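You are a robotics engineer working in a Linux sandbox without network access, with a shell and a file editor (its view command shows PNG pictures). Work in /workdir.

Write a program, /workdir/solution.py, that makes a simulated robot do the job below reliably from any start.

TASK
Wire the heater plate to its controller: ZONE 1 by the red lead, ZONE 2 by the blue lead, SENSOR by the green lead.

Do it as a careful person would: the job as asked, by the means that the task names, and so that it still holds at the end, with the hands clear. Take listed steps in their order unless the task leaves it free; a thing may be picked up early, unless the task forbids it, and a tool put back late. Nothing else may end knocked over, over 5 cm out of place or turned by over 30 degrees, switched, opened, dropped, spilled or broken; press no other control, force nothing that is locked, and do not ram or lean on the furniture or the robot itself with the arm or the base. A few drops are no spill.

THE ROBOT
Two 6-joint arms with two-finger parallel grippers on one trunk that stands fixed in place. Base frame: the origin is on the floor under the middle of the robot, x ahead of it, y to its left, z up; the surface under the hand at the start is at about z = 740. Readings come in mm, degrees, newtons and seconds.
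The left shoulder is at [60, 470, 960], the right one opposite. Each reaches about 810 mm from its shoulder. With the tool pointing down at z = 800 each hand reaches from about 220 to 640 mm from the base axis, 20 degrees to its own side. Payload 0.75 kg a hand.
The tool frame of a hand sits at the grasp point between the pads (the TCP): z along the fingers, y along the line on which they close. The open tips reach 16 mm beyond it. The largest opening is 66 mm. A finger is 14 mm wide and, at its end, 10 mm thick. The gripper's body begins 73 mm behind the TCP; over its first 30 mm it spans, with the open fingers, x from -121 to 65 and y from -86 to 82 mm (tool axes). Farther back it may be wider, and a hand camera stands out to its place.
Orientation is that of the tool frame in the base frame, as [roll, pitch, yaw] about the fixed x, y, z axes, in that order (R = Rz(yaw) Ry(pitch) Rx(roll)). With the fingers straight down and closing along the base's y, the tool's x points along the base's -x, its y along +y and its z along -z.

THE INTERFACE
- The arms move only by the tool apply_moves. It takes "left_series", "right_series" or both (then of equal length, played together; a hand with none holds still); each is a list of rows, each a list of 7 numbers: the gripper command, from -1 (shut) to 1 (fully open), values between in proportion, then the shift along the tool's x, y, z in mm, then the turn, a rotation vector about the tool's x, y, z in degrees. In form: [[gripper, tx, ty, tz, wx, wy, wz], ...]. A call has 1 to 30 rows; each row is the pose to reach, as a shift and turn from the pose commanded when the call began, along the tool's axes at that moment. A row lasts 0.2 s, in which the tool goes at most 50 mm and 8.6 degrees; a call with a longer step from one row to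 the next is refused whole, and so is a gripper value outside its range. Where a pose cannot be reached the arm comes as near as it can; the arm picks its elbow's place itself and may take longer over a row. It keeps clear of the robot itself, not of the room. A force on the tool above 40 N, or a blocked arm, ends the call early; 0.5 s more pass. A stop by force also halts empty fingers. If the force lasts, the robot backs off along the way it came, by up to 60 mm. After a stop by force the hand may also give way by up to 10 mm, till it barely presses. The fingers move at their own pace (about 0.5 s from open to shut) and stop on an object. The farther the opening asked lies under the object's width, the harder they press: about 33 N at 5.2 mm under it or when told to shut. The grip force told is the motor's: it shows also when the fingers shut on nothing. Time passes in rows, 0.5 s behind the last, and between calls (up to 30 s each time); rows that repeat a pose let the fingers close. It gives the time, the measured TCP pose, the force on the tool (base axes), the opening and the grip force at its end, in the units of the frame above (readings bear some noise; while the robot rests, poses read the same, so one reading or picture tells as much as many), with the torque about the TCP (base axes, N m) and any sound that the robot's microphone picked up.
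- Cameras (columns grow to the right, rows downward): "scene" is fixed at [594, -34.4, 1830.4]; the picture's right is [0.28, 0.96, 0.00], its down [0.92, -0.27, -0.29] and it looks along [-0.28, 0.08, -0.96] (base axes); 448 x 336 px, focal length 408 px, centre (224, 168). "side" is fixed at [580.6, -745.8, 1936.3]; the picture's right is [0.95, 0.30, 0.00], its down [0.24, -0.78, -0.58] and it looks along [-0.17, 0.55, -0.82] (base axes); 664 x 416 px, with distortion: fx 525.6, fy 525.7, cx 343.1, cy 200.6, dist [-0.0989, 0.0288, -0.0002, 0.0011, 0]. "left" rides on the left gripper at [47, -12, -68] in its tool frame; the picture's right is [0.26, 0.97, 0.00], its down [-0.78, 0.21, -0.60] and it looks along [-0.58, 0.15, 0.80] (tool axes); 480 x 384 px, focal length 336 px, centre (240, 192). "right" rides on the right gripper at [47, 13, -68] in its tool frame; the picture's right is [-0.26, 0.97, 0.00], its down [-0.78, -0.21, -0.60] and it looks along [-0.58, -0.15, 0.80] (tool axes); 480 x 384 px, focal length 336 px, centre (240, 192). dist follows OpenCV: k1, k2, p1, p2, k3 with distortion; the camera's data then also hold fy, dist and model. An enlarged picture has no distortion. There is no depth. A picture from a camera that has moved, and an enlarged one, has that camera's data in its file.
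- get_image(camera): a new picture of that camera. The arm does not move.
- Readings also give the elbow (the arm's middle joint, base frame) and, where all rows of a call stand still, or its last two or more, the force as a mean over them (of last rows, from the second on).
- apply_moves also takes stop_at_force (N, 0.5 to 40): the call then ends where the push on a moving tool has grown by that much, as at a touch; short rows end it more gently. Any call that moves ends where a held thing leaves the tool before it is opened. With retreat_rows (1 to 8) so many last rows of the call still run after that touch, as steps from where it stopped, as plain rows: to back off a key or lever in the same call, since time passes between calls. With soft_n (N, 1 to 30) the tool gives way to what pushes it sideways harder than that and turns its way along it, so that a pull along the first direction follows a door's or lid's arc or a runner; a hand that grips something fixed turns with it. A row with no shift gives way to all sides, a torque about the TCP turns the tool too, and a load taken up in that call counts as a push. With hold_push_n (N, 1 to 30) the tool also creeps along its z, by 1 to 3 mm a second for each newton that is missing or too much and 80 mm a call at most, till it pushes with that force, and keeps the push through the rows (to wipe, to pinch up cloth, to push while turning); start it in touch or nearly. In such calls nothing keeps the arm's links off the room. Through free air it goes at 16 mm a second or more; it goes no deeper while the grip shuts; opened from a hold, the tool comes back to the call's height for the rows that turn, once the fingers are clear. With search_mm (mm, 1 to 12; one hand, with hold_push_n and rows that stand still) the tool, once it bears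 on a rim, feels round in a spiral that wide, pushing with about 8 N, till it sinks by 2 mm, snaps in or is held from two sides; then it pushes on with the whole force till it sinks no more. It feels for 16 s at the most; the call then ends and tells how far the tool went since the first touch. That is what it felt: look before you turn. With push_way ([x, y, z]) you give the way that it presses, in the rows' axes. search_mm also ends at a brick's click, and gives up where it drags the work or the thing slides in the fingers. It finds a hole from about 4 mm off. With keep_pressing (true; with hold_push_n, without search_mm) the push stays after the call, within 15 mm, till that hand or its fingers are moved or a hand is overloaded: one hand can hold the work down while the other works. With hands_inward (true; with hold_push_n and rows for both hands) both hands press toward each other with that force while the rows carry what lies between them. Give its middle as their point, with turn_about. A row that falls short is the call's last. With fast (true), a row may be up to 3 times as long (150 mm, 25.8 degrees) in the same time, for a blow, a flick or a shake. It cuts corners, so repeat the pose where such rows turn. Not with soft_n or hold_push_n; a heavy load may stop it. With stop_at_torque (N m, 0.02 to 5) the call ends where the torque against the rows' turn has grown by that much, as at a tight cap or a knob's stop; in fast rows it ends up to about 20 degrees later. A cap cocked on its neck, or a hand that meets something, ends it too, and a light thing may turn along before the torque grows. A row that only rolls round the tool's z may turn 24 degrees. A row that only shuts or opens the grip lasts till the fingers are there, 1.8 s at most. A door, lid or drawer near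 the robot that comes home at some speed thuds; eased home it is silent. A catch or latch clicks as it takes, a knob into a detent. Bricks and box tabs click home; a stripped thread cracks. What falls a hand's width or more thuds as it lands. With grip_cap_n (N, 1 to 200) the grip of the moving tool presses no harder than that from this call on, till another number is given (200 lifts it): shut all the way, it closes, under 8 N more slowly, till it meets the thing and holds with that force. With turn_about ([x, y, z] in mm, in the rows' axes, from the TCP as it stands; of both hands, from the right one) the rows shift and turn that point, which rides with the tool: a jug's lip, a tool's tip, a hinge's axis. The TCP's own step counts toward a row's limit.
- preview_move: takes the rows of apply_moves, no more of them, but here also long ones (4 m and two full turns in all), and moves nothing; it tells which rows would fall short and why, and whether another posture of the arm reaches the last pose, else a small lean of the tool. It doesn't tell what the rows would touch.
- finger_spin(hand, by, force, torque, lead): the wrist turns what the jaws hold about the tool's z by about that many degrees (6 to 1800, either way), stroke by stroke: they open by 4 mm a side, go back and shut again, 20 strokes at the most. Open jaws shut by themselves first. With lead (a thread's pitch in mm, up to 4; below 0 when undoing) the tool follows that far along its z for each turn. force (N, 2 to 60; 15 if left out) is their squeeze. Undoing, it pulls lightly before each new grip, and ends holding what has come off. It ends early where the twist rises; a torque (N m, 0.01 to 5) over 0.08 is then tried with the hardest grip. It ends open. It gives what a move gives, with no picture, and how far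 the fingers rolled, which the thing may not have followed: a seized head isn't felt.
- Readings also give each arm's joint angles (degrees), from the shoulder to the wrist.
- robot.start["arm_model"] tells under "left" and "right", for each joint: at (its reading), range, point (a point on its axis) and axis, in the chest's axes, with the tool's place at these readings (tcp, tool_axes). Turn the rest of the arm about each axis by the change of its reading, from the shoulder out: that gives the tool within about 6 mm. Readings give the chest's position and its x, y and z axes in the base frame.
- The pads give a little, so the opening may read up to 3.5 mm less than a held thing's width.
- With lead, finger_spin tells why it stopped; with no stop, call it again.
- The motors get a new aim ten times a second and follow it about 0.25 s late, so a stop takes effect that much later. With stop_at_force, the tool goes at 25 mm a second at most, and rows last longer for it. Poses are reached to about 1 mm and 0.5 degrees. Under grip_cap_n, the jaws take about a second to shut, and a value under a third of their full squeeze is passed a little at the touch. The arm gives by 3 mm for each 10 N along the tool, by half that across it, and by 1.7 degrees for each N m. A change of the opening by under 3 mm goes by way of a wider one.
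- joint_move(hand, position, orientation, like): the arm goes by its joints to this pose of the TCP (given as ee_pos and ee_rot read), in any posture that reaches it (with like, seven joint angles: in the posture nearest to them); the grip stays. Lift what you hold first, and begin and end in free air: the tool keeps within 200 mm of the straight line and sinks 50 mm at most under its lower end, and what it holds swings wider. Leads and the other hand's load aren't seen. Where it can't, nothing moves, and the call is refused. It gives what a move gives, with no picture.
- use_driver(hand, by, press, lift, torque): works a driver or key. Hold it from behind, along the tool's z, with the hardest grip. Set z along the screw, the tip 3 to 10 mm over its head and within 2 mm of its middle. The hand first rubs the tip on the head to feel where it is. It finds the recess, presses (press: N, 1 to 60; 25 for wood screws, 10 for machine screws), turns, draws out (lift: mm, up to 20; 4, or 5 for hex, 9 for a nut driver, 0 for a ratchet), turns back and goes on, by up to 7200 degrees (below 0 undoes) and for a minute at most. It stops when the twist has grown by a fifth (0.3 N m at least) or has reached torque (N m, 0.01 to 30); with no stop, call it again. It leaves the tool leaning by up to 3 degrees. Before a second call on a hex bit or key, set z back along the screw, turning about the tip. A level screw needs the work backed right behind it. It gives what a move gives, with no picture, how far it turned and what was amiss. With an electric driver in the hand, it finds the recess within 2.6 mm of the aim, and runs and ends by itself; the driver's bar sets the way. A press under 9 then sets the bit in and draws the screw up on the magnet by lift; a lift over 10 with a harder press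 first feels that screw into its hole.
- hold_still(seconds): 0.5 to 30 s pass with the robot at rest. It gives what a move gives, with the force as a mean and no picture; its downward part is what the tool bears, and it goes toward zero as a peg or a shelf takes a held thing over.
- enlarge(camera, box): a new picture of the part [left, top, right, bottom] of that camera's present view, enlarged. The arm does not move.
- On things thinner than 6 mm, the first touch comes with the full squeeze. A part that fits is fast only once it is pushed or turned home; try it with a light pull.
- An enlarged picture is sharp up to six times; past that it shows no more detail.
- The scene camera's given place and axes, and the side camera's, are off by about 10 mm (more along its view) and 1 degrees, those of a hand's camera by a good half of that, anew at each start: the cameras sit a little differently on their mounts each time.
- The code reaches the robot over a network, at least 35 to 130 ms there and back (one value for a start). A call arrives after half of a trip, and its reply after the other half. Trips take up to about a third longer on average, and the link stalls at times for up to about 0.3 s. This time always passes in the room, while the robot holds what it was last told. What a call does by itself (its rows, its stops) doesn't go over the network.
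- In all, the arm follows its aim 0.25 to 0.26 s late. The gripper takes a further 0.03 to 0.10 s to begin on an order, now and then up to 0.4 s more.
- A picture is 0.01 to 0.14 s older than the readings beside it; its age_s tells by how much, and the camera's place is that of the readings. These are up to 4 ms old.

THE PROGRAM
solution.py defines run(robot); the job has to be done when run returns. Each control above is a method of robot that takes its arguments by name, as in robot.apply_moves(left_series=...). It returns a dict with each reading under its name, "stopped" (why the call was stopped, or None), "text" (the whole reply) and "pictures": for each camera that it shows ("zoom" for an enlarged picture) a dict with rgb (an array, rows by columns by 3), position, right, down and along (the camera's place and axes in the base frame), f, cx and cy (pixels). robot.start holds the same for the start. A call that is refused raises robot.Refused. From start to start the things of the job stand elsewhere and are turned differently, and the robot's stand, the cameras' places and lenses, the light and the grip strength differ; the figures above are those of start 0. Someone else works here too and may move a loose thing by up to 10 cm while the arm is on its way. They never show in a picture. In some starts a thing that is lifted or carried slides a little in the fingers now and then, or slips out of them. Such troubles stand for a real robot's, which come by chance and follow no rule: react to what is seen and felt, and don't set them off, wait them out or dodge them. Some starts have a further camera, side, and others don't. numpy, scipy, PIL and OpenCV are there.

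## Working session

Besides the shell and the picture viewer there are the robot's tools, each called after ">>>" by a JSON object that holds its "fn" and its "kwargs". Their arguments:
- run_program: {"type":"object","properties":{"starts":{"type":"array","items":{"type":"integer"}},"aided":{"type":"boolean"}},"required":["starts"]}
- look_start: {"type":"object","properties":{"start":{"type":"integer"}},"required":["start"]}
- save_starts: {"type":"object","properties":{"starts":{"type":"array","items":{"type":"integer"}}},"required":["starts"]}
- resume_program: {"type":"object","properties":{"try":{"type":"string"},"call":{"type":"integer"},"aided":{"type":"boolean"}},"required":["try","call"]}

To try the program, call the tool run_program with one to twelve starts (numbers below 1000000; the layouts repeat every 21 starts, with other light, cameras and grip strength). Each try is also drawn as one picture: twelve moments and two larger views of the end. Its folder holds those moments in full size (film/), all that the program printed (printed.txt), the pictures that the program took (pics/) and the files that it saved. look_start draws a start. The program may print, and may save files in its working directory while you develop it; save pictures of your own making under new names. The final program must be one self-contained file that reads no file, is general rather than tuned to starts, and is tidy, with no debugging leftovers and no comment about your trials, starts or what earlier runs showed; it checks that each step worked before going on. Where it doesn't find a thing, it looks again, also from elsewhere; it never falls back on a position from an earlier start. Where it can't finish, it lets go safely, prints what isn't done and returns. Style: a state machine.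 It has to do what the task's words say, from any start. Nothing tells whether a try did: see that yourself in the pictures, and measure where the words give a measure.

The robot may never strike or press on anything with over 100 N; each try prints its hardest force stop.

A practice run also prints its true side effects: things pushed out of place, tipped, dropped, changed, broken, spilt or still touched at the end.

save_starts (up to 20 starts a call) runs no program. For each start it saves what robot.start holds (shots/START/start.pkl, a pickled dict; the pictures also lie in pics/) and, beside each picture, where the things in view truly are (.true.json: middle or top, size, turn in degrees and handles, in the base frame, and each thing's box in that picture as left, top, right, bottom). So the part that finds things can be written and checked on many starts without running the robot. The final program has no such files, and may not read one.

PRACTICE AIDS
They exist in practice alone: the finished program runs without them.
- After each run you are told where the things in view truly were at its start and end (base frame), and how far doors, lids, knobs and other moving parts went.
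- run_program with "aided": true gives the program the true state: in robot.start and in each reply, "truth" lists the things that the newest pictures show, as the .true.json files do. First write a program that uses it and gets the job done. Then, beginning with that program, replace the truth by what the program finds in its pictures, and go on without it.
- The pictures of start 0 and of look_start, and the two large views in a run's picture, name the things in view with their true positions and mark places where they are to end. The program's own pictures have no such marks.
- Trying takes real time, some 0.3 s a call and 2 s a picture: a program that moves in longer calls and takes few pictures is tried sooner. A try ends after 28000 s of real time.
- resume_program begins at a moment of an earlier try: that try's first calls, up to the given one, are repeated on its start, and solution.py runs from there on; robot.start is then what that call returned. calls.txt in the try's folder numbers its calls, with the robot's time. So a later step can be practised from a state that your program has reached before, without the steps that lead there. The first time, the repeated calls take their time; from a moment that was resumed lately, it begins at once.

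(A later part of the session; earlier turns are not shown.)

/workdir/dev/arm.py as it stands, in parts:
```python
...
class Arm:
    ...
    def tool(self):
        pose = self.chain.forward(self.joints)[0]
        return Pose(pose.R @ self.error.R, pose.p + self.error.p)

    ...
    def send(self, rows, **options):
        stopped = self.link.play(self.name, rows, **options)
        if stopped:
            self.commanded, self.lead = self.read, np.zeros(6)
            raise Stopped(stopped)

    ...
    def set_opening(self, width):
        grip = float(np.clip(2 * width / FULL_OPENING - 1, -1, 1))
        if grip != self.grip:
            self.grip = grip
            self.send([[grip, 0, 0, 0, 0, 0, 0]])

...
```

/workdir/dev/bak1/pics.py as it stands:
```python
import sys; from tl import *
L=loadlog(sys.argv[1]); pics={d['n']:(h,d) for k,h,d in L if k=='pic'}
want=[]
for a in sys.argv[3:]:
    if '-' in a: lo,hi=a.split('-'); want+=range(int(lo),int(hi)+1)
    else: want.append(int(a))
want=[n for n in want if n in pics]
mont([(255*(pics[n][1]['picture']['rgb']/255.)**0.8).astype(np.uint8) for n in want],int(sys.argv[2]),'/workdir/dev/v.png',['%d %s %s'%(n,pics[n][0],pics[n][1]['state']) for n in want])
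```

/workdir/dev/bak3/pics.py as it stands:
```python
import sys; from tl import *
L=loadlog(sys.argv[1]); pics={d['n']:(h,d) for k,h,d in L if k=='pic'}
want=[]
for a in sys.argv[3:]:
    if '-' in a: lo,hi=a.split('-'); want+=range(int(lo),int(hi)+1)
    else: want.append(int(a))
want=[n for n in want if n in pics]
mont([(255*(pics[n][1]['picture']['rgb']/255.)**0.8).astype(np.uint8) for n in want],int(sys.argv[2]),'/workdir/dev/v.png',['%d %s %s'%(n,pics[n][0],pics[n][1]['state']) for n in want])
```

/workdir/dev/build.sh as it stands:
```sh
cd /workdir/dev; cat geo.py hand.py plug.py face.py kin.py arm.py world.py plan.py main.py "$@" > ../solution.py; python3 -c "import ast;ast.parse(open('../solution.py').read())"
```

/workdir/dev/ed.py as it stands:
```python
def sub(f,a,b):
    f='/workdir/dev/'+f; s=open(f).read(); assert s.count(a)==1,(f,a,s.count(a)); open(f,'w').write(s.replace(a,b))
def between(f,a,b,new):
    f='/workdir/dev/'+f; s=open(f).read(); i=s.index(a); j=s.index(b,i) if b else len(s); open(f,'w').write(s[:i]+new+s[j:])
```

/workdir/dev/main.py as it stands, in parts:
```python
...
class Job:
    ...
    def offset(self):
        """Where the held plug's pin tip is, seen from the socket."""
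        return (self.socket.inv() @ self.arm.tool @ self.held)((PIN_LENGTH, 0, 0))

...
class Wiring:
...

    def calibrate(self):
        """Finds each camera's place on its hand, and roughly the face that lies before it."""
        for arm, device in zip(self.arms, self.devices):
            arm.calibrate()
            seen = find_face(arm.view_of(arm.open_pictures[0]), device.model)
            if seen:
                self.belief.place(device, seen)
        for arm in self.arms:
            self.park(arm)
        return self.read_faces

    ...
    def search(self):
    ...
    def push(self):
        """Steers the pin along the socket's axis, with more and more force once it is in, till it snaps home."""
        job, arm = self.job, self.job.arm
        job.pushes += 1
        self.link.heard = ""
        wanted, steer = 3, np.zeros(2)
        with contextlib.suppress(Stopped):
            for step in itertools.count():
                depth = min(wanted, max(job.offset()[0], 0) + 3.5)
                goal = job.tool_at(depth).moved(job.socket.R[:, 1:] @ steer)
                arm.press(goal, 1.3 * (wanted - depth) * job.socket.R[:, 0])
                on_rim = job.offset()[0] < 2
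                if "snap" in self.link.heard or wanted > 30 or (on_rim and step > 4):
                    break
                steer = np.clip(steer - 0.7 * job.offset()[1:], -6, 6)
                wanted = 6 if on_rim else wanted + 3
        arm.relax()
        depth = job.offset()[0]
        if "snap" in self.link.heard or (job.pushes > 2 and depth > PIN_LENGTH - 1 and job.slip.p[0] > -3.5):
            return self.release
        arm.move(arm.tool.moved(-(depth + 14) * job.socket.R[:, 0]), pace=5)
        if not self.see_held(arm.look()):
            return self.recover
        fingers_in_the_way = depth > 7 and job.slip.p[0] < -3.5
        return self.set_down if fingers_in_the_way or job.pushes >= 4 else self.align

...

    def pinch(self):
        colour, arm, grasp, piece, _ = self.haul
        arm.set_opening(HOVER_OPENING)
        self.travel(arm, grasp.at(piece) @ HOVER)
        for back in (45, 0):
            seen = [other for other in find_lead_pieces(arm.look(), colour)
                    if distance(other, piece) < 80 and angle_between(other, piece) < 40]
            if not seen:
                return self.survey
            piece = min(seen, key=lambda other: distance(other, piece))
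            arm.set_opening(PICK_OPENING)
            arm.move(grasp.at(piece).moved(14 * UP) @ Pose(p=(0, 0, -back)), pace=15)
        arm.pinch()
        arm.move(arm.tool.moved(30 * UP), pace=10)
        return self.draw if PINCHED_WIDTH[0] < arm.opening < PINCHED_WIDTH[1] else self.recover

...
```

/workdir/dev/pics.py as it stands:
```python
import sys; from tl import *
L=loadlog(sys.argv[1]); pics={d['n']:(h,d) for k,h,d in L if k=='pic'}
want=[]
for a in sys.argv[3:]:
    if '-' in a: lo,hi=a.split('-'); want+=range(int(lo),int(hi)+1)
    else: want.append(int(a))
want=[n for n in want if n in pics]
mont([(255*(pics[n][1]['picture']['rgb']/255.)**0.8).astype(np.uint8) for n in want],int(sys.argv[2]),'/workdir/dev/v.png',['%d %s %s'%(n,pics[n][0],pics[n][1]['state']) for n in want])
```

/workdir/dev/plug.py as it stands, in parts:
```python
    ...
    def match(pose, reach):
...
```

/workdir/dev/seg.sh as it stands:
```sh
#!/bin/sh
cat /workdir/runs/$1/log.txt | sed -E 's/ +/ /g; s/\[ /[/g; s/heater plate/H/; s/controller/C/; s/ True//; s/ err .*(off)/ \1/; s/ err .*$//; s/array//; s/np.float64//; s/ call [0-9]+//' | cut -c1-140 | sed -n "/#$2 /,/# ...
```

```bash
cd /workdir/dev; ./seg.sh 022_start29 86 116 | cut -c1-130
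```

```text
 #86 loose {'g': [(327, 178, 39)]}
HOVER 392s left [28 0 0 0] None
 #87 plug [320.3 170.6 747.9] y39.6 t0.5 miss [-71.6 1.9 84.8] T[317. 164. 749.] y39 t0
 #88 plug [316.8 166.9 750.3] y39.4 t0.8 miss [-6.9 1.9 31.1] T[317. 164. 749.] y39 t0
 #89 plug [316.8 167. 750.4] y39.4 t0.7 miss [1. -0.8 15.3] T[317. 164. 749.] y39 t0
 #90 plug [317.7 167.7 750.8] y39.4 t0.6 miss [-3.4 -0.3 -1.6] T[317. 164. 749.] y39 t0
 width 17.3
 #91 held 17.2 [3.4 0.4 1.7] [-0. 0.2 -0.2] q0.52 T[316. 165. 795.] y38 t0
CARRY 406s
 #92 held 17.2 [2.5 0.4 2.3] [-0. 0.1 -0.2] q0.77 T[519. 27. 849.] y21 t-1
 #92 face 84/90 [569. 73. 784.5] 20.6
ALIGN 410s -28 D524 [50.6 43.4 71. -33.6 34.9 101.6]
 #93 held 17.2 [2.3 0.1 2.3] [-0. 0.3 -0.7] q0.74 T[544. -4. 783.] y20 t0
 #93 face 19/21 [568.9 73.2 784.5] 20.6 off [-21.4 -0.7 -1.8]
 #94 held 17.2 [2. 0.1 2.5] [-0. 0.3 -0.6] q0.74 T[558. 0. 785.] y21 t-1
 #94 face 24/25 [568.9 73.1 784.5] 20.6 off [-6.9 -1.6 0.5]
 #95 held 16.3 [2.1 0.1 2.1] [-0. 0.7 -0.8] q0.70 T[560. 3. 785.] y21 t-1
 #95 face 21/23 [568.9 73.1 784.5] 20.6 off [-4.2 0.9 0.4]
 #96 held 16.3 [2. 0. 2.1] [-0. 0.7 -0.8] q0.71 T[560. 3. 783.] y21 t0
 #96 face 22/22 [568.9 73.1 784.5] 20.6 off [-4.3 0.5 -0.9]
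PUSH 421s
 off [0.2 -1.3 -0. ] F [-11. 24.2 5.6] 16.3 T[564. 2. 784.] y21 t-1
 off [0.2 -1.6 -0. ] F [-14.5 25.1 6.9] 16.3 T[564. 2. 784.] y21 t-1
 off [0.2 -1.7 0. ] F [-6.9 1.6 5.9] 16.3 T[564. 2. 784.] y21 t-1
 off [0.3 -1.6 -1.9] F [-1.6 -14.6 4.1] 16.4 T[564. 2. 783.] y19 t2
 off [-0.5 0.2 -4.9] F [-3.3 -3.6 0.7] 16.2 T[563. 4. 779.] y19 t2
 off [-1.2 1.6 -7.2] F [0.5 -16.9 -1.4] 16.2 T[562. 5. 778.] y19 t1
 off [-1.2 1.9 -7.3] F [-2.8 4.9 -0.9] 16.2 T[562. 6. 777.] y19 t1
 off [-15. 2.1 -11.8] F [7.4 -21.7 -7.8] 16.2 T[549. 0. 774.] y19 t1
 #97 held 16.2 [2.4 0.1 2.9] [0. -2. -0.8] q0.72 T[548. 0. 774.] y19 t1
ALIGN 429s -28 D562 [50.1 59.7 54.5 -33.2 35.2 99.9]
 #98 held 16.2 [1.9 0.1 3.2] [0. -2.2 -0.8] q0.70 T[559. 1. 789.] y21 t0
 #98 face 23/26 [569. 73. 784.5] 20.6 off [-5.7 -1. 4.8]
 #99 held 16.2 [2. 0. 3.2] [0. -2.1 -0.9] q0.72 T[561. 2. 783.] y21 t-1
 #99 face 18/21 [569. 73. 784.5] 20.6 off [-3.6 -0.4 -1.3]
 #100 held 16.2 [2. 0. 3.1] [0. -2.1 -0.9] q0.71 T[559. 2. 786.] y21 t-1
 #100 face False 8/23 [569. 73. 784.5] 20.6 off [-4.9 0.3 2.2]
 #101 held 16.2 [2. -0. 3.2] [0. -2.2 -1. ] q0.72 T[558. 3. 782.] y21 t-1
 #101 face False 15/20 [569. 73. 784.5] 20.6 off [-5.3 0.6 -1.2]
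PUSH 439s
 off [-0.5 -0.5 -2. ] F [-9.5 19.1 4.4] 16.2 T[563. 3. 781.] y21 t-1
 off [-0.8 -0.4 -3.4] F [-11.6 20.1 2.5] 16.2 T[563. 3. 781.] y21 t-1
 off [-0.8 -0.4 -3.1] F [-9.8 15.2 1.8] 16.2 T[563. 3. 781.] y21 t-1
 off [-0.8 -0.6 -2.7] F [-7.4 6.8 0.7] 16.2 T[563. 3. 781.] y21 t-1
 off [-0.8 -0.6 -2.7] F [-6.8 6.5 -0.2] 16.2 T[563. 3. 781.] y21 t-1
 off [-1. -0.6 -2.8] F [-1.5 -10.5 -1.4] 16.2 T[563. 4. 781.] y21 t-1
 off [-0.8 0.5 -3.3] F [-2.4 8.8 0.1] 16.2 T[563. 4. 781.] y21 t-1
 off [-14.9 0.8 -9. ] F [7.6 -22.7 -7.3] 16.2 T[549. -1. 775.] y21 t-1
 #102 held 16.2 [2.3 0.1 2.9] [0. -2. -0.8] q0.72 T[549. -1. 775.] y21 t-1
ALIGN 447s -28 D565 [49.3 59.7 53.2 -27.4 36. 94.5]
 #103 held 16.2 [1.6 0.1 3.8] [0. -5.7 -0.6] q0.71 T[558. 1. 788.] y19 t2
 #103 face 22/24 [568.9 73. 784.5] 20.7 off [-7.2 0.5 5.3]
 #104 held 16.2 [1.7 0.1 3.8] [0. -5.8 -0.6] q0.72 T[561. 2. 784.] y21 t-1
 #104 face 21/23 [568.8 73. 784.5] 20.7 off [-3.6 -0.6 -0.8]
PUSH 452s
 off [0.2 -1.8 -0.6] F [-13.9 26.6 6.9] 16.2 T[564. 2. 785.] y21 t-1
 off [-0.5 -2.3 0. ] F [-8.2 6.5 6.9] 16.2 T[564. 2. 785.] y22 t-1
 off [-0.4 -2.1 -0.4] F [-4.7 -6.3 6.9] 16.2 T[564. 2. 785.] y22 t-1
 off [-0.6 -1.8 -3. ] F [-0.2 -15.9 4.1] 16.2 T[564. 2. 783.] y19 t1
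 off [-0.9 -1.3 -3.6] F [2.4 -20.3 1.4] 16.2 T[564. 3. 782.] y19 t2
 off [-1.1 1.6 -6.6] F [1.6 -15. -1.6] 16.2 T[562. 5. 779.] y19 t1
 off [-1.4 1.9 -6.7] F [-6.9 12.9 -0.2] 16.2 T[562. 5. 779.] y19 t1
 off [-13. 2.6 -10.6] F [8.9 -22.9 -7.5] 16.2 T[551. 2. 775.] y19 t1
 #105 held 16.2 [2. 0.2 4.4] [0. -8.2 -0.7] q0.73 T[551. 2. 775.] y19 t1
ALIGN 459s -28 D566 [47.8 59.5 52.8 -20.1 36. 86.8]
 #106 held 16.2 [1.7 0.1 4.6] [0. -8.5 -0.6] q0.72 T[561. 1. 789.] y21 t-1
 #106 face 23/25 [569. 73. 784.5] 20.7 off [-3.4 -1.5 4.4]
 #107 held 16.2 [1.9 0.1 4.5] [0.1 -8.5 -0.7] q0.72 T[558. 0. 785.] y21 t-1
 #107 face 19/20 [569. 73. 784.5] 20.6 off [-7.2 -0.6 0.7]
PUSH 464s
 off [-0.7 0.1 -0.1] F [-9.2 20.3 2.7] 16.2 T[563. 4. 785.] y21 t-1
 off [1.7 -0.2 0.6] F [-11.1 20.1 2.5] 16.2 T[565. 4. 785.] y21 t-1
 off [1.7 -0.2 0.5] F [-3.6 1.9 3.5] 16.2 T[565. 4. 785.] y21 t-1
 off [1.8 -0.5 0.7] F [-5.3 6.7 4.9] 16.2 T[565. 4. 785.] y21 t-1
 off [1.9 -0.8 0.9] F [-0.9 -4. 5.4] 16.2 T[566. 4. 785.] y21 t-1
 off [1.7 -0.4 0.2] F [-1.5 -1.6 6. ] 16.2 T[566. 4. 785.] y21 t-1
 off [1.6 -0.3 0.4] F [10.7 -21.1 -0. ] 16.2 T[565. 4. 785.] y21 t0
 off [-16.4 1.8 -2.2] F [9.6 -23.1 -6.7] 16.2 T[548. 0. 782.] y21 t-1
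 #108 held 16.2 [2. 0.1 4.5] [0.1 -8.5 -0.7] q0.72 T[548. 0. 782.] y21 t-1
SET_DOWN 472s
 #109 loose {'g': [(320, 185, 43)]}
HOVER 489s left [22 0 0 0] None
 #110 plug [311.3 180.2 745.9] y43.0 t0.4 miss [-68.3 -3.5 88. ] T[309. 175. 749.] y43 t0
 #111 plug [308.9 176.2 750. ] y43.2 t0.0 miss [-3.5 2.4 30.6] T[309. 175. 749.] y43 t0
 #112 plug [308.8 176.4 749.7] y42.9 t1.1 miss [0.5 -1.7 14.5] T[309. 175. 749.] y43 t0
 #113 plug [308.9 175.9 750.6] y43.0 t0.3 miss [-1.8 -0. -1.6] T[309. 175. 749.] y43 t0
 width 17.7
 #114 held False 0.0 [1.5 0. 1.9] [-0. 0.9 0.2] q0.82 T[296. 183. 749.] y54 t0
RECOVER 503s green C 
 heard None stopped in row 1 (left hand): the held thing left the tool; the commanded pose is now the 
RECOVER 504s green C 
SURVEY 507s
 #115 loose {'g': [(305, 194, 54)]}
 #116 loose {'g': [(305, 191, 54)]}
```

```bash
cd /workdir/dev; python3 - <<'E'
import glob,re,numpy as np
n=0
for f in sorted(glob.glob('/workdir/runs/01[789]*/log.txt')+glob.glob('/workdir/runs/02*/log.txt')):
    cur=None;al=''
    for l in open(f):
        if l.startswith('ALIGN'): al=' '.join(l.split()[4:6])
        if l.startswith('PUSH'): cur=[];snap=False;stop=False;n+=1
        elif cur is not None and l.startswith('   off'):
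            v=[float(x) for x in re.search(r'off \[(.*?)\]',l).group(1).split()]; cur.append(v)
        elif cur is not None and 'heard' in l: snap|='snap' in l; stop|='stopped' in l
        elif cur is not None and re.match('[A-Z]',l):
            if not snap: print(f.split('/')[-2],al,'STOP'*stop,' '.join('%.1f(%.1f)'%(v[0],np.hypot(v[1],v[2])) for v in cur[:-2]))
            cur=None
print(n)
E
```

```text
017_start12 -14 D505 STOP 1.5(0.3) 5.0(0.8) 7.0(0.4) 9.5(1.2) 11.2(0.8)
017_start12 35 D544  0.6(1.1) 1.3(1.4) 0.9(2.1)
017_start16 0 D420 STOP 0.7(0.4) 2.3(0.4) 4.5(0.7) 5.0(1.3) 6.6(0.3) 7.3(0.8) 8.4(0.7) 9.6(1.2) 9.5(0.4)
017_start16 0 D423 STOP 2.1(0.4) 2.8(0.9) 5.4(1.1) 6.4(0.9) 7.0(0.8) 9.8(1.1) 10.3(1.5) 10.0(0.9) 10.0(0.9)
017_start16 0 D423 STOP 3.1(0.2) 5.7(0.1) 6.8(0.5) 7.2(1.4) 8.5(0.7) 10.2(0.8) 9.9(1.1)
017_start16 0 D423 STOP 1.4(0.5) 3.5(0.6) 5.2(0.6) 6.5(0.7) 7.7(0.9) 7.8(1.1) 8.8(0.9) 9.7(0.2) 10.4(0.8) 10.3(0.5) 9.8(0.4)
017_start16 7 D444  -1.5(4.0) -1.2(3.8) -1.3(3.8)
017_start3 21 D515  -0.6(2.5) -0.4(3.0) -0.3(2.9)
017_start3 21 D514  -0.7(2.9) -0.0(2.6) -0.4(3.3)
017_start3 21 D513 STOP 1.2(0.6) 4.8(1.3) 6.7(1.8) 7.2(3.1) 7.7(2.4)
018_start11 0 D384  3.1(0.9) 6.0(0.6) 8.1(0.7) 9.1(2.5) 9.0(3.1) 9.3(3.5) 10.0(4.0) 10.7(4.0) 10.8(3.8) 10.6(4.0)
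018_start11 0 D402  0.2(1.6) 1.0(1.9) 0.4(2.5)
018_start11 0 D400  -0.0(3.2) -0.3(3.4) 0.5(3.6)
018_start11 28 D558 STOP 0.8(1.6) 0.7(2.7) 0.4(2.8)
018_start11 28 D560 STOP 0.6(1.2) 0.7(2.4)
018_start11 28 D561  0.2(1.0) 0.4(0.3) 1.5(1.1)
018_start11 28 D535 STOP -0.6(2.1) 0.4(2.0) 0.4(1.0)
018_start14 35 D568  -0.7(3.6) -0.3(3.4) -0.6(3.1)
018_start14 35 D566  0.4(1.7) 0.8(1.6) 1.3(1.4)
018_start15 0 D465  -0.0(2.8) 0.0(3.2) 0.3(3.2)
018_start19 28 D493  0.0(1.7) 0.8(1.3) 1.1(0.9)
018_start4 7 D435  0.6(2.4) 0.5(3.1) 0.7(2.8)
018_start4 7 D387  -0.1(1.1) 0.3(1.1) 0.7(1.1)
018_start8 7 D441  -0.2(3.2) 0.1(3.9) 0.1(4.5)
019_start11 28 D557  -1.1(3.7) -0.9(4.2) -1.0(6.4) -1.4(9.3) -1.9(10.2) -1.2(10.7)
019_start26 35 D497  0.4(0.5) 1.8(0.8) 1.3(1.0) 1.3(1.1) 1.0(1.2) 0.9(1.5)
019_start36 0 D432  -0.5(3.9) 0.4(2.3) -0.2(3.4) -0.5(3.5) 0.1(2.9) 0.1(3.1)
019_start36 28 D540  1.8(1.1) 4.2(1.1) 5.8(2.5) 5.8(2.3) 6.9(3.1) 7.5(2.2) 7.3(2.6) 7.8(2.3) 7.6(2.6) 8.4(2.3) 9.1(0.9)
019_start9 -21 D520  0.0(1.8) 0.4(1.6) 0.5(2.2) 0.2(1.8) 0.5(1.5) 0.6(1.9)
020_start26 35 D492  0.6(1.2) 0.9(1.4) 0.9(1.4) 1.1(1.3) 1.4(1.6) 1.5(1.1)
020_start3 21 D510  -1.0(3.8) -0.7(3.7) -0.5(3.5) -0.7(3.6) -0.7(3.7) -1.1(4.0)
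022_start26 35 D494  0.6(1.7) 0.8(1.8) 0.8(1.8) 0.7(1.8) 0.7(1.8) 0.8(1.8)
022_start26 35 D494  -0.3(1.7) 0.0(1.6) 0.1(1.9) 0.3(1.9) 0.1(2.0) 0.0(3.4)
022_start29 -28 D562  0.2(1.3) 0.2(1.6) 0.2(1.7) 0.3(2.5) -0.5(4.9) -1.2(7.4)
022_start29 -28 D565  -0.5(2.1) -0.8(3.4) -0.8(3.1) -0.8(2.8) -0.8(2.8) -1.0(2.9)
022_start29 -28 D566  0.2(1.9) -0.5(2.3) -0.4(2.1) -0.6(3.5) -0.9(3.8) -1.1(6.8)
022_start29 -28 D566  -0.7(0.1) 1.7(0.6) 1.7(0.5) 1.8(0.9) 1.9(1.2) 1.7(0.4)
022_start32 21 D510  -1.1(5.1) -1.6(5.1) -1.7(5.9) -1.9(6.0) -2.0(6.1) -1.1(4.7)
022_start35 35 D564  -0.6(2.3) -0.1(2.4) -0.4(3.1) 0.4(3.6) -0.3(10.1) -0.4(9.5)
022_start37 -7 D462  0.3(2.8) 0.9(2.2) 0.9(2.1) 0.4(2.3) 0.6(2.4) 0.3(3.7)
329
```

```bash
cd /workdir/dev; python3 - <<'E'
from ed import *
between('arm.py','    def pinch','    def calibrate','''    def pinch(self):
        """Sinks till the fingertips bear lightly on the table, and shuts them there."""
        rows = [[grip, 0, 0, 0, 0, 0, 0] for grip in [self.grip] * 14 + [-1.0] * 4]
        with contextlib.suppress(Stopped):
            self.send(rows, hold_push_n=3, push_way=(-self.tool.R[2]).tolist())
        self.set_opening(0)

''')
sub('main.py','''                on_rim = job.offset()[0] < 2
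''','''                on_rim = job.offset()[0] < min(0.8 + np.linalg.norm(job.offset()[1:]), 2)
''')
E
sh build.sh dbg.py
```

```text
(no output)
```

>>> {"fn": "run_program", "kwargs": {"starts": [26,35,5,14,12,11,0,1,2,6,7,20], "aided": true}}

```text
start 26: the program ran to its end; ended at 601 s after 390 calls; force stops 0; side effects: none; picture: runs/023_start26/film.png
truly, at the start (base frame, mm): red lead middle [307.0, 210.0, 744.0]; red plug middle [287.0, 485.0, 749.0], turned -28.0 degrees; red plug middle [404.0, -48.0, 749.0], turned -128.0 degrees; blue lead middle [393.0, 0.0, 744.0]; blue plug middle [466.0, 266.0, 749.0], turned -47.0 degrees; blue plug middle [398.0, -275.0, 749.0], turned -147.0 degrees; green lead middle [258.0, 117.0, 744.0]; green plug middle [317.0, 386.0, 750.0], turned -44.0 degrees; green plug middle [279.0, -158.0, 749.0], turned -144.0 degrees; heat controller middle [629.0, 289.0, 805.0], turned -71.0 degrees
truly, at the end (base frame, mm): red lead middle [430.0, 142.0, 763.0]; red plug middle [523.0, 318.0, 785.0], turned -71.0 degrees; red plug middle [545.0, -65.0, 785.0], turned -119.0 degrees; blue lead middle [435.0, 161.0, 763.0]; blue plug middle [543.0, 259.0, 785.0], turned -71.0 degrees; blue plug middle [606.0, 42.0, 785.0], turned -118.0 degrees; green lead middle [481.0, 166.0, 766.0]; green plug middle [563.0, 201.0, 785.0], turned -72.0 degrees; green plug middle [576.0, -12.0, 785.0], turned -119.0 degrees; heat controller middle [629.0, 289.0, 805.0], turned -71.0 degrees
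pics 125 {'hover': 10, 'grip': 10, 'set_down': 3, 'push': 6, 'recover': 2, 'find_lead': 1, 'draw': 1, 'inspect': 1}

start 35: the program ran to its end; ended at 448 s after 329 calls; force stops 0; side effects: none; picture: runs/023_start35/film.png
truly, at the start (base frame, mm): red lead middle [366.0, 174.0, 746.0]; red plug middle [337.0, 447.0, 749.0], turned -29.0 degrees; red plug middle [442.0, -89.0, 749.0], turned -129.0 degrees; blue lead middle [337.0, 100.0, 744.0]; blue plug middle [377.0, 373.0, 749.0], turned -40.0 degrees; blue plug middle [377.0, -173.0, 749.0], turned -140.0 degrees; green lead middle [248.0, 104.0, 744.0]; green plug middle [307.0, 373.0, 749.0], turned -44.0 degrees; green plug middle [268.0, -171.0, 749.0], turned -144.0 degrees; heat controller middle [618.0, 251.0, 805.0], turned -107.0 degrees; heater plate middle [701.0, -34.0, 781.0], turned -109.0 degrees
truly, at the end (base frame, mm): red lead middle [444.0, 156.0, 764.0]; red plug middle [549.0, 337.0, 785.0], turned -107.0 degrees; red plug middle [561.0, -53.0, 784.0], turned -105.0 degrees; blue lead middle [426.0, 180.0, 764.0]; blue plug middle [531.0, 277.0, 786.0], turned -106.0 degrees; blue plug middle [601.0, 65.0, 785.0], turned -108.0 degrees; green lead middle [408.0, 122.0, 763.0]; green plug middle [513.0, 218.0, 785.0], turned -107.0 degrees; green plug middle [582.0, 7.0, 785.0], turned -108.0 degrees; heat controller middle [618.0, 251.0, 805.0], turned -107.0 degrees
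pics 100 {'hover': 8, 'grip': 8, 'set_down': 2, 'push': 8, 'inspect': 1}

start 5: the program ran to its end; ended at 608 s after 393 calls; force stops 0; side effects: none; picture: runs/023_start5/film.png
truly, at the start (base frame, mm): red lead middle [307.0, 210.0, 744.0]; red plug middle [287.0, 485.0, 749.0], turned -28.0 degrees; red plug middle [404.0, -48.0, 749.0], turned -128.0 degrees; blue lead middle [393.0, 0.0, 744.0]; blue plug middle [466.0, 266.0, 749.0], turned -47.0 degrees; blue plug middle [398.0, -275.0, 749.0], turned -147.0 degrees; green lead middle [258.0, 117.0, 744.0]; green plug middle [317.0, 386.0, 750.0], turned -44.0 degrees; green plug middle [279.0, -158.0, 749.0], turned -144.0 degrees
truly, at the end (base frame, mm): red lead middle [422.0, 118.0, 759.0]; red plug middle [523.0, 318.0, 785.0], turned -71.0 degrees; red plug middle [545.0, -65.0, 785.0], turned -119.0 degrees; blue lead middle [433.0, 139.0, 761.0]; blue plug middle [542.0, 259.0, 785.0], turned -71.0 degrees; blue plug middle [605.0, 43.0, 785.0], turned -118.0 degrees; green lead middle [429.0, 94.0, 763.0]; green plug middle [564.0, 201.0, 785.0], turned -71.0 degrees; green plug middle [576.0, -12.0, 785.0], turned -119.0 degrees; heat controller middle [629.0, 289.0, 805.0], turned -71.0 degrees
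pics 126 {'hover': 9, 'grip': 9, 'set_down': 3, 'push': 6, 'find_lead': 1, 'draw': 1, 'inspect': 1}

start 14: the program ran to its end; ended at 485 s after 337 calls; force stops 0; side effects: none; picture: runs/023_start14/film.png
truly, at the start (base frame, mm): red lead middle [366.0, 174.0, 746.0]; red plug middle [337.0, 447.0, 749.0], turned -29.0 degrees; red plug middle [442.0, -89.0, 749.0], turned -129.0 degrees; blue lead middle [337.0, 100.0, 744.0]; blue plug middle [377.0, 373.0, 749.0], turned -40.0 degrees; blue plug middle [377.0, -173.0, 749.0], turned -140.0 degrees; green lead middle [248.0, 104.0, 744.0]; green plug middle [307.0, 373.0, 749.0], turned -44.0 degrees; green plug middle [268.0, -171.0, 749.0], turned -144.0 degrees; heater plate middle [701.0, -34.0, 781.0], turned -109.0 degrees; heat controller middle [618.0, 251.0, 805.0], turned -107.0 degrees
truly, at the end (base frame, mm): red lead middle [444.0, 157.0, 763.0]; red plug middle [549.0, 337.0, 785.0], turned -107.0 degrees; red plug middle [562.0, -52.0, 784.0], turned -107.0 degrees; blue lead middle [426.0, 179.0, 764.0]; blue plug middle [531.0, 277.0, 785.0], turned -106.0 degrees; blue plug middle [601.0, 65.0, 785.0], turned -108.0 degrees; green lead middle [408.0, 123.0, 762.0]; green plug middle [513.0, 218.0, 785.0], turned -107.0 degrees; green plug middle [581.0, 6.0, 784.0], turned -107.0 degrees; heat controller middle [618.0, 251.0, 805.0], turned -107.0 degrees
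pics 106 {'hover': 9, 'grip': 9, 'set_down': 3, 'push': 6, 'inspect': 1}

start 12: the program ran to its end; ended at 429 s after 309 calls; force stops 0; side effects: none; picture: runs/023_start12/film.png
truly, at the start (base frame, mm): red lead middle [480.0, 221.0, 743.0]; red plug middle [530.0, 492.0, 749.0], turned -44.0 degrees; red plug middle [495.0, -53.0, 749.0], turned -144.0 degrees; blue lead middle [468.0, 134.0, 748.0]; blue plug middle [475.0, 413.0, 750.0], turned -32.0 degrees; blue plug middle [547.0, -127.0, 749.0], turned -132.0 degrees; green lead middle [301.0, 95.0, 744.0]; green plug middle [340.0, 368.0, 749.0], turned -40.0 degrees; green plug middle [340.0, -178.0, 749.0], turned -140.0 degrees; heat controller middle [635.0, 306.0, 805.0], turned -73.0 degrees; heater plate middle [730.0, -49.0, 781.0], turned -100.0 degrees
truly, at the end (base frame, mm): red lead middle [460.0, 110.0, 761.0]; red plug middle [529.0, 339.0, 784.0], turned -74.0 degrees; red plug middle [595.0, -87.0, 785.0], turned -99.0 degrees; blue lead middle [445.0, 125.0, 763.0]; blue plug middle [548.0, 280.0, 785.0], turned -73.0 degrees; blue plug middle [617.0, 35.0, 785.0], turned -100.0 degrees; green lead middle [445.0, 81.0, 764.0]; green plug middle [566.0, 220.0, 785.0], turned -73.0 degrees; green plug middle [606.0, -26.0, 785.0], turned -100.0 degrees; heat controller middle [635.0, 306.0, 805.0], turned -73.0 degrees
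pics 99 {'hover': 8, 'grip': 8, 'set_down': 2, 'push': 6, 'inspect': 1}

start 11: the program ran to its end; ended at 386 s after 284 calls; force stops 0; side effects: none; picture: runs/023_start11/film.png
truly, at the start (base frame, mm): red lead middle [439.0, 131.0, 743.0]; red plug middle [464.0, 403.0, 749.0], turned -42.0 degrees; red plug middle [446.0, -143.0, 749.0], turned -142.0 degrees; blue lead middle [387.0, 50.0, 744.0]; blue plug middle [427.0, 323.0, 750.0], turned -40.0 degrees; blue plug middle [427.0, -223.0, 749.0], turned -140.0 degrees; green lead middle [305.0, 96.0, 744.0]; green plug middle [346.0, 368.0, 749.0], turned -40.0 degrees; green plug middle [342.0, -177.0, 749.0], turned -140.0 degrees; heat controller middle [626.0, 238.0, 805.0], turned -83.0 degrees
truly, at the end (base frame, mm): red lead middle [482.0, 55.0, 761.0]; red plug middle [527.0, 289.0, 784.0], turned -84.0 degrees; red plug middle [620.0, -148.0, 785.0], turned -93.0 degrees; blue lead middle [444.0, 75.0, 764.0]; blue plug middle [534.0, 227.0, 786.0], turned -82.0 degrees; blue plug middle [627.0, -24.0, 784.0], turned -91.0 degrees; green lead middle [445.0, 19.0, 764.0]; green plug middle [542.0, 166.0, 785.0], turned -83.0 degrees; green plug middle [624.0, -86.0, 785.0], turned -93.0 degrees; heat controller middle [626.0, 238.0, 805.0], turned -83.0 degrees
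pics 92 {'hover': 6, 'grip': 6, 'push': 6, 'inspect': 1}

start 0: the program ran to its end; ended at 497 s after 345 calls; force stops 0; side effects: none; picture: runs/023_start0/film.png
truly, at the start (base frame, mm): red lead middle [464.0, 121.0, 744.0]; red plug middle [530.0, 389.0, 749.0], turned -46.0 degrees; red plug middle [475.0, -154.0, 749.0], turned -146.0 degrees; blue lead middle [299.0, 73.0, 744.0]; blue plug middle [342.0, 346.0, 749.0], turned -41.0 degrees; blue plug middle [335.0, -200.0, 749.0], turned -141.0 degrees; green lead middle [353.0, -79.0, 748.0]; green plug middle [435.0, 186.0, 749.0], turned -48.0 degrees; green plug middle [358.0, -354.0, 749.0], turned -148.0 degrees; heat controller middle [583.0, 199.0, 805.0], turned -78.0 degrees
truly, at the end (base frame, mm): red lead middle [409.0, 28.0, 761.0]; red plug middle [481.0, 240.0, 785.0], turned -78.0 degrees; red plug middle [560.0, -152.0, 785.0], turned -92.0 degrees; blue lead middle [400.0, 25.0, 765.0]; blue plug middle [495.0, 179.0, 785.0], turned -77.0 degrees; blue plug middle [566.0, -29.0, 785.0], turned -92.0 degrees; green lead middle [396.0, -20.0, 769.0]; green plug middle [508.0, 119.0, 785.0], turned -77.0 degrees; green plug middle [563.0, -91.0, 785.0], turned -92.0 degrees; heat controller middle [583.0, 199.0, 805.0], turned -78.0 degrees
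pics 109 {'hover': 9, 'grip': 9, 'set_down': 3, 'push': 6, 'inspect': 1}

start 1: the program ran to its end; ended at 407 s after 292 calls; force stops 0; side effects: none; picture: runs/023_start1/film.png
truly, at the start (base frame, mm): red lead middle [510.0, 40.0, 744.0]; red plug middle [591.0, 304.0, 749.0], turned -49.0 degrees; red plug middle [507.0, -235.0, 749.0], turned -149.0 degrees; blue lead middle [328.0, 44.0, 744.0]; blue plug middle [399.0, 310.0, 749.0], turned -47.0 degrees; blue plug middle [335.0, -232.0, 749.0], turned -147.0 degrees; green lead middle [237.0, -39.0, 744.0]; green plug middle [270.0, 235.0, 749.0], turned -39.0 degrees; green plug middle [282.0, -311.0, 749.0], turned -139.0 degrees; heater plate middle [701.0, -225.0, 781.0], turned -103.0 degrees
truly, at the end (base frame, mm): red lead middle [467.0, -24.0, 764.0]; red plug middle [543.0, 193.0, 785.0], turned -94.0 degrees; red plug middle [563.0, -257.0, 785.0], turned -103.0 degrees; blue lead middle [427.0, -4.0, 764.0]; blue plug middle [538.0, 131.0, 785.0], turned -94.0 degrees; blue plug middle [592.0, -136.0, 785.0], turned -103.0 degrees; green lead middle [417.0, -61.0, 764.0]; green plug middle [535.0, 69.0, 785.0], turned -94.0 degrees; green plug middle [577.0, -196.0, 784.0], turned -103.0 degrees
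pics 92 {'hover': 7, 'grip': 7, 'set_down': 1, 'push': 7, 'inspect': 1}

start 2: the program ran to its end; ended at 394 s after 285 calls; force stops 0; side effects: none; picture: runs/023_start2/film.png
truly, at the start (base frame, mm): red lead middle [427.0, -19.0, 744.0]; red plug middle [454.0, 255.0, 749.0], turned -37.0 degrees; red plug middle [479.0, -290.0, 749.0], turned -137.0 degrees; blue lead middle [337.0, 50.0, 744.0]; blue plug middle [377.0, 323.0, 749.0], turned -40.0 degrees; blue plug middle [377.0, -223.0, 749.0], turned -140.0 degrees; green lead middle [248.0, 80.0, 744.0]; green plug middle [285.0, 353.0, 749.0], turned -40.0 degrees; green plug middle [290.0, -192.0, 749.0], turned -139.0 degrees; heat controller middle [634.0, 228.0, 805.0], turned -85.0 degrees; heater plate middle [583.0, -44.0, 781.0], turned -86.0 degrees
truly, at the end (base frame, mm): red lead middle [394.0, 85.0, 761.0]; red plug middle [538.0, 282.0, 785.0], turned -85.0 degrees; red plug middle [461.0, -114.0, 785.0], turned -87.0 degrees; blue lead middle [356.0, 124.0, 764.0]; blue plug middle [543.0, 221.0, 785.0], turned -85.0 degrees; blue plug middle [452.0, 10.0, 785.0], turned -86.0 degrees; green lead middle [361.0, 67.0, 769.0]; green plug middle [548.0, 159.0, 785.0], turned -86.0 degrees; green plug middle [457.0, -52.0, 785.0], turned -86.0 degrees; heat controller middle [634.0, 228.0, 805.0], turned -85.0 degrees
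pics 92 {'hover': 7, 'grip': 7, 'push': 6, 'recover': 1, 'inspect': 1}

start 6: the program ran to its end; ended at 455 s after 313 calls; force stops 0; side effects: none; picture: runs/023_start6/film.png
truly, at the start (base frame, mm): red lead middle [412.0, 169.0, 744.0]; red plug middle [455.0, 442.0, 749.0], turned -41.0 degrees; red plug middle [448.0, -104.0, 749.0], turned -141.0 degrees; blue lead middle [370.0, 36.0, 744.0]; blue plug middle [442.0, 302.0, 750.0], turned -47.0 degrees; blue plug middle [376.0, -239.0, 749.0], turned -147.0 degrees; green lead middle [265.0, 123.0, 744.0]; green plug middle [320.0, 394.0, 749.0], turned -43.0 degrees; green plug middle [289.0, -151.0, 749.0], turned -143.0 degrees; heat controller middle [607.0, 272.0, 805.0], turned -114.0 degrees; heater plate middle [620.0, 0.0, 781.0], turned -82.0 degrees
truly, at the end (base frame, mm): red lead middle [460.0, 152.0, 769.0]; red plug middle [547.0, 365.0, 785.0], turned -111.0 degrees; red plug middle [503.0, -80.0, 785.0], turned -81.0 degrees; blue lead middle [373.0, 190.0, 762.0]; blue plug middle [523.0, 309.0, 785.0], turned -114.0 degrees; blue plug middle [486.0, 43.0, 785.0], turned -81.0 degrees; green lead middle [365.0, 130.0, 765.0]; green plug middle [498.0, 253.0, 785.0], turned -114.0 degrees; green plug middle [494.0, -18.0, 785.0], turned -82.0 degrees; heat controller middle [607.0, 272.0, 805.0], turned -114.0 degrees
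pics 101 {'hover': 8, 'grip': 8, 'set_down': 2, 'push': 6, 'inspect': 1}

start 7: the program ran to its end; ended at 390 s after 278 calls; force stops 0; side effects: none; picture: runs/023_start7/film.png
truly, at the start (base frame, mm): red lead middle [435.0, 39.0, 744.0]; red plug middle [453.0, 314.0, 749.0], turned -35.0 degrees; red plug middle [496.0, -230.0, 749.0], turned -135.0 degrees; blue lead middle [270.0, 154.0, 744.0]; blue plug middle [313.0, 427.0, 749.0], turned -38.0 degrees; blue plug middle [305.0, -116.0, 749.0], turned -136.0 degrees; green lead middle [292.0, 16.0, 745.0]; green plug middle [293.0, 292.0, 749.0], turned -28.0 degrees; green plug middle [343.0, -249.0, 749.0], turned -132.0 degrees; heater plate middle [589.0, -48.0, 781.0], turned -84.0 degrees; heat controller middle [616.0, 227.0, 805.0], turned -112.0 degrees
truly, at the end (base frame, mm): red lead middle [440.0, 109.0, 772.0]; red plug middle [553.0, 317.0, 785.0], turned -110.0 degrees; red plug middle [469.0, -122.0, 785.0], turned -88.0 degrees; blue lead middle [363.0, 153.0, 763.0]; blue plug middle [531.0, 260.0, 785.0], turned -111.0 degrees; blue plug middle [456.0, 0.0, 785.0], turned -84.0 degrees; green lead middle [352.0, 88.0, 767.0]; green plug middle [507.0, 203.0, 786.0], turned -111.0 degrees; green plug middle [463.0, -62.0, 785.0], turned -84.0 degrees; heat controller middle [616.0, 227.0, 805.0], turned -112.0 degrees
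pics 89 {'hover': 7, 'grip': 7, 'set_down': 1, 'push': 6, 'inspect': 1}

start 20: the program ran to its end; ended at 538 s after 396 calls; force stops 0; side effects: none; picture: runs/023_start20/film.png
truly, at the start (base frame, mm): red lead middle [361.0, 79.0, 744.0]; red plug middle [421.0, 348.0, 749.0], turned -44.0 degrees; red plug middle [379.0, -196.0, 749.0], turned -144.0 degrees; blue lead middle [400.0, -24.0, 748.0]; blue plug middle [463.0, 246.0, 749.0], turned -45.0 degrees; blue plug middle [418.0, -298.0, 749.0], turned -145.0 degrees; green lead middle [239.0, 9.0, 744.0]; green plug middle [278.0, 281.0, 749.0], turned -40.0 degrees; green plug middle [278.0, -264.0, 749.0], turned -140.0 degrees; heater plate middle [644.0, -136.0, 781.0], turned -105.0 degrees; heat controller middle [608.0, 128.0, 805.0], turned -92.0 degrees
truly, at the end (base frame, mm): red lead middle [390.0, 27.0, 764.0]; red plug middle [518.0, 194.0, 784.0], turned -93.0 degrees; red plug middle [506.0, -164.0, 784.0], turned -104.0 degrees; blue lead middle [379.0, 44.0, 765.0]; blue plug middle [516.0, 132.0, 785.0], turned -92.0 degrees; blue plug middle [537.0, -44.0, 784.0], turned -105.0 degrees; green lead middle [370.0, -6.0, 766.0]; green plug middle [515.0, 70.0, 785.0], turned -92.0 degrees; green plug middle [521.0, -104.0, 785.0], turned -105.0 degrees; heat controller middle [608.0, 128.0, 805.0], turned -92.0 degrees
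pics 128 {'hover': 10, 'grip': 9, 'set_down': 2, 'push': 8, 'recover': 1, 'inspect': 1}
```

```bash
cd /workdir/dev; python3 an.py 023
```

```text
023_start0 
  [green C ASIDE #13] h(L 34 0 0 0) SET_DOWN@18 
  [red C #23] h(L 16 0 -12 180) SET_DOWN@28 h(L 22 0 0 0) push snap 
  [red H #39] h(R 28 0 0 0) SET_DOWN@45 h(R 28 0 0 0) push snap 
  [blue C #62] h(L 28 0 0 0) push snap 
  [blue H #74] h(R 22 0 0 0) push snap 
  [green H #88] h(R 22 0 0 0) push snap 
  [green C #98] h(L 28 0 0 0) push snap
023_start1 
  [red C #12] h(L 16 0 -12 180) SET_DOWN@17 h(L 28 0 0 0) push snap 
  [red H #28] h(R 28 0 0 0) push snap 
  [blue C #42] h(L 34 0 0 0) push snap 
  [blue H #52] h(R 22 0 0 0) push snap 
  [green C #66] h(L 22 0 12 0) push push snap 
  [green H #80] h(R 16 0 -12 0) push snap
023_start11 
  [red C #14] h(L 40 0 0 0) push snap 
  [red H #25] h(R 40 0 0 0) push snap 
  [blue H #40] h(R 40 0 0 0) push snap 
  [blue C #53] h(L 28 0 0 0) push snap 
  [green C #68] h(L 28 0 0 0) push snap 
  [green H #80] h(R 28 0 0 0) push snap
023_start12 
  [blue H ASIDE #12] h(R 34 16 0 0) SET_DOWN@17 
  [red C #22] h(L 4 0 -12 0) SET_DOWN@27 h(L 22 0 0 0) push snap 
  [red H #38] h(R 40 0 0 0) push snap 
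  [blue H #53] h(L 40 0 0 0) push snap 
  [blue C #63] h(L 40 16 0 0) push snap 
  [green C #77] h(L 28 0 0 0) push snap 
  [green H #87] h(R 28 0 0 0) push snap
023_start14 
  [red C #13] h(L 22 0 0 0) push snap 
  [red H #23] h(R 34 0 0 0) push snap 
  [blue H #37] h(R 22 0 0 0) SET_DOWN@42 h(R 22 0 0 0) SET_DOWN@48 h(L 40 0 0 0) push snap 
  [blue C #61] h(L 22 0 0 0) push snap 
  [green C #76] h(L 22 0 0 0) push snap 
  [green H #86] h(R 4 0 0 0) SET_DOWN@91 h(R 28 0 0 0) push snap
023_start2 
  [red H #12] h(R 16 0 0 0) held?carry@18 RECOVER@18 THUD h(R 28 0 0 0) push snap 
  [red C #33] h(L 34 0 0 0) push snap 
  [blue H #47] h(R 22 0 0 0) push snap 
  [blue C #57] h(L 16 0 0 0) push snap 
  [green C #71] h(L 22 0 12 0) push snap 
  [green H #81] h(R 16 0 0 0) push snap
023_start20 
  [red C #12] h(L 28 0 0 0) push snap 
  [red H #25] h(R 28 0 0 0) 
  [blue H ASIDE #27] h(R 28 0 0 0) SET_DOWN@32 
  [blue C ASIDE #37] h(L 40 -16 0 0) SET_DOWN@44 
  [red H #49] h(R 28 0 0 0) push push snap 
  [blue H #66] h(R 28 0 0 0) SLIP:carry RECOVER@71 h(R 34 0 0 0) push snap 
  [blue C #86] h(L 28 0 0 0) push snap 
  [green C #100] h(L 22 0 12 0) push push snap 
  [green H #117] h(R 16 0 -12 0) push snap
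023_start26 
  [blue C ASIDE #12] h(L 28 0 0 0) SET_DOWN@17 
  [red C #22] h(L 22 0 12 0) push snap 
  [red H #32] h(R 28 16 0 0) push snap 
  [blue H #46] h(R 22 0 0 0) SET_DOWN@51 h(R 16 0 0 0) SET_DOWN@57 h(L 45 -16 0 0) push snap 
  [blue C #69] h(L 28 0 0 0) held?grip@74 RECOVER@74 SLIP:recover RECOVER@74 h(L 28 0 0 0) push snap 
  [green H #93] h(L 45 -16 0 0) push snap 
  [green C #103] FIND_LEAD@103 DRAW@103 h(L 28 0 0 0) push snap
023_start35 
  [red C #12] h(L 22 0 0 0) push push push snap 
  [red H #27] h(R 34 0 0 0) push snap 
  [blue H #41] h(R 22 0 0 0) SET_DOWN@46 h(R 22 0 0 0) SET_DOWN@52 h(L 40 0 0 0) push snap 
  [blue C #63] h(L 22 0 0 0) push snap 
  [green C #78] h(L 22 0 0 0) push snap 
  [green H #89] h(R 22 0 -12 0) push snap
023_start5 
  [blue C ASIDE #13] h(L 28 0 0 0) SET_DOWN@18 
  [red C #23] h(L 22 0 12 0) push snap 
  [red H #33] h(R 28 16 0 0) push snap 
  [blue H #47] h(R 22 0 0 0) SET_DOWN@52 h(R 22 0 0 0) SET_DOWN@58 FIND_LEAD@65 DRAW@65 h(L 40 0 0 0) push snap 
  [blue C #88] h(L 28 0 0 0) push snap 
  [green H #102] h(R 28 -16 0 0) push snap 
  [green C #115] h(L 28 0 0 0) push snap
023_start6 
  [blue C ASIDE #12] h(L 34 -16 0 0) SET_DOWN@17 
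  [red C #22] h(L 22 0 0 0) push snap 
  [red H #33] h(R 22 0 12 0) SET_DOWN@39 h(R 28 0 0 0) push snap 
  [blue H #55] h(R 40 0 0 0) push snap 
  [blue C #66] h(L 22 0 0 0) push snap 
  [green C #80] h(L 22 0 0 0) push snap 
  [green H #90] h(R 22 0 -12 0) push snap
023_start7 
  [red H #12] h(R 28 -16 0 180) SET_DOWN@17 h(R 16 0 0 0) push snap 
  [red C #28] h(L 34 0 0 0) push snap 
  [blue C #42] h(L 22 0 0 0) push snap 
  [blue H #52] h(R 22 0 0 0) push snap 
  [green H #68] h(R 28 0 0 0) push snap 
  [green C #78] h(L 22 0 0 0) push snap
```

View /workdir/runs/023_start26/film.png

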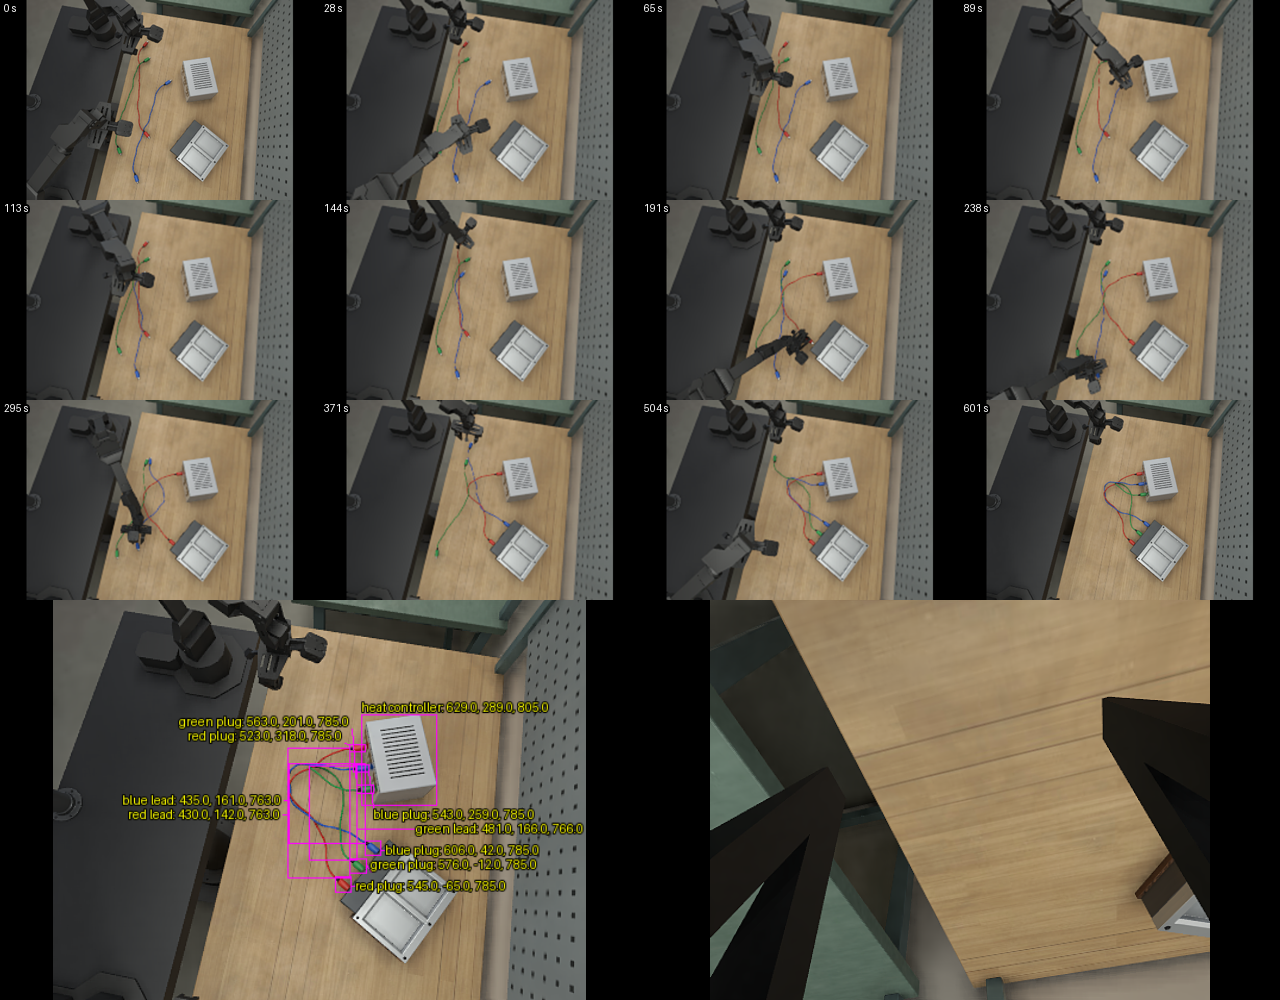

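```bash
cd /workdir/dev; ./seg.sh 023_start2 13 24; python3 pics.py 023_start2 3 16-18
```

```text
 #13 plug [479.2 -293.8 747.5] y-47.4 t0.8 miss [-53.8 0.3 94.2] T[479. -290. 749.] y-47 t0
 #14 plug [477.9 -292.6 749.8] y-47.4 t0.2 miss [-4.5 0.9 34.8] T[479. -290. 749.] y-47 t0
 #15 plug [478.1 -292.9 750.9] y-47.6 t0.0 miss [-0.4 0.6 13.3] T[479. -290. 749.] y-47 t0
 #16 plug [477.6 -292.3 750.6] y-47.6 t-0.6 miss [0.5 1.8 -0.6] T[479. -290. 749.] y-47 t0
 width 17.5
 #17 held 17.5 [-1.3 0.1 1.3] [-0. -1. 1.2] q0.72 T[478. -289. 794.] y-46 t1
CARRY 93s
 #18 held False 16.6 [-1.3 0.1 1.3] [-0. -1. 1.2] q0.26 T[416. -127. 862.] y-14 t46
RECOVER 97s red H 
 heard thud 
SURVEY 101s
 #19 loose {'r': [(405, -207, -35)], 'b': [(382, -235, -49)], 'g': [(295, -205, -49)]}
 #20 loose {'g': [(294, -199, -49)]}
 #21 loose {'r': [(481, 263, 8)], 'g': [(289, 362, 50)]}
 #22 loose {'r': [(483, 266, 8)], 'b': [(382, 334, 50)], 'g': [(289, 364, 50)]}
 #23 loose {'r': [(407, -209, -35)], 'b': [(383, -237, -50)]}
HOVER 122s right [28 0 0 0] None
 #24 plug [398.9 -204.1 747.4] y-35.6 t0.0 miss [-76.3 1.2 80.6] T[398. -198. 749.] y-36 t0
```

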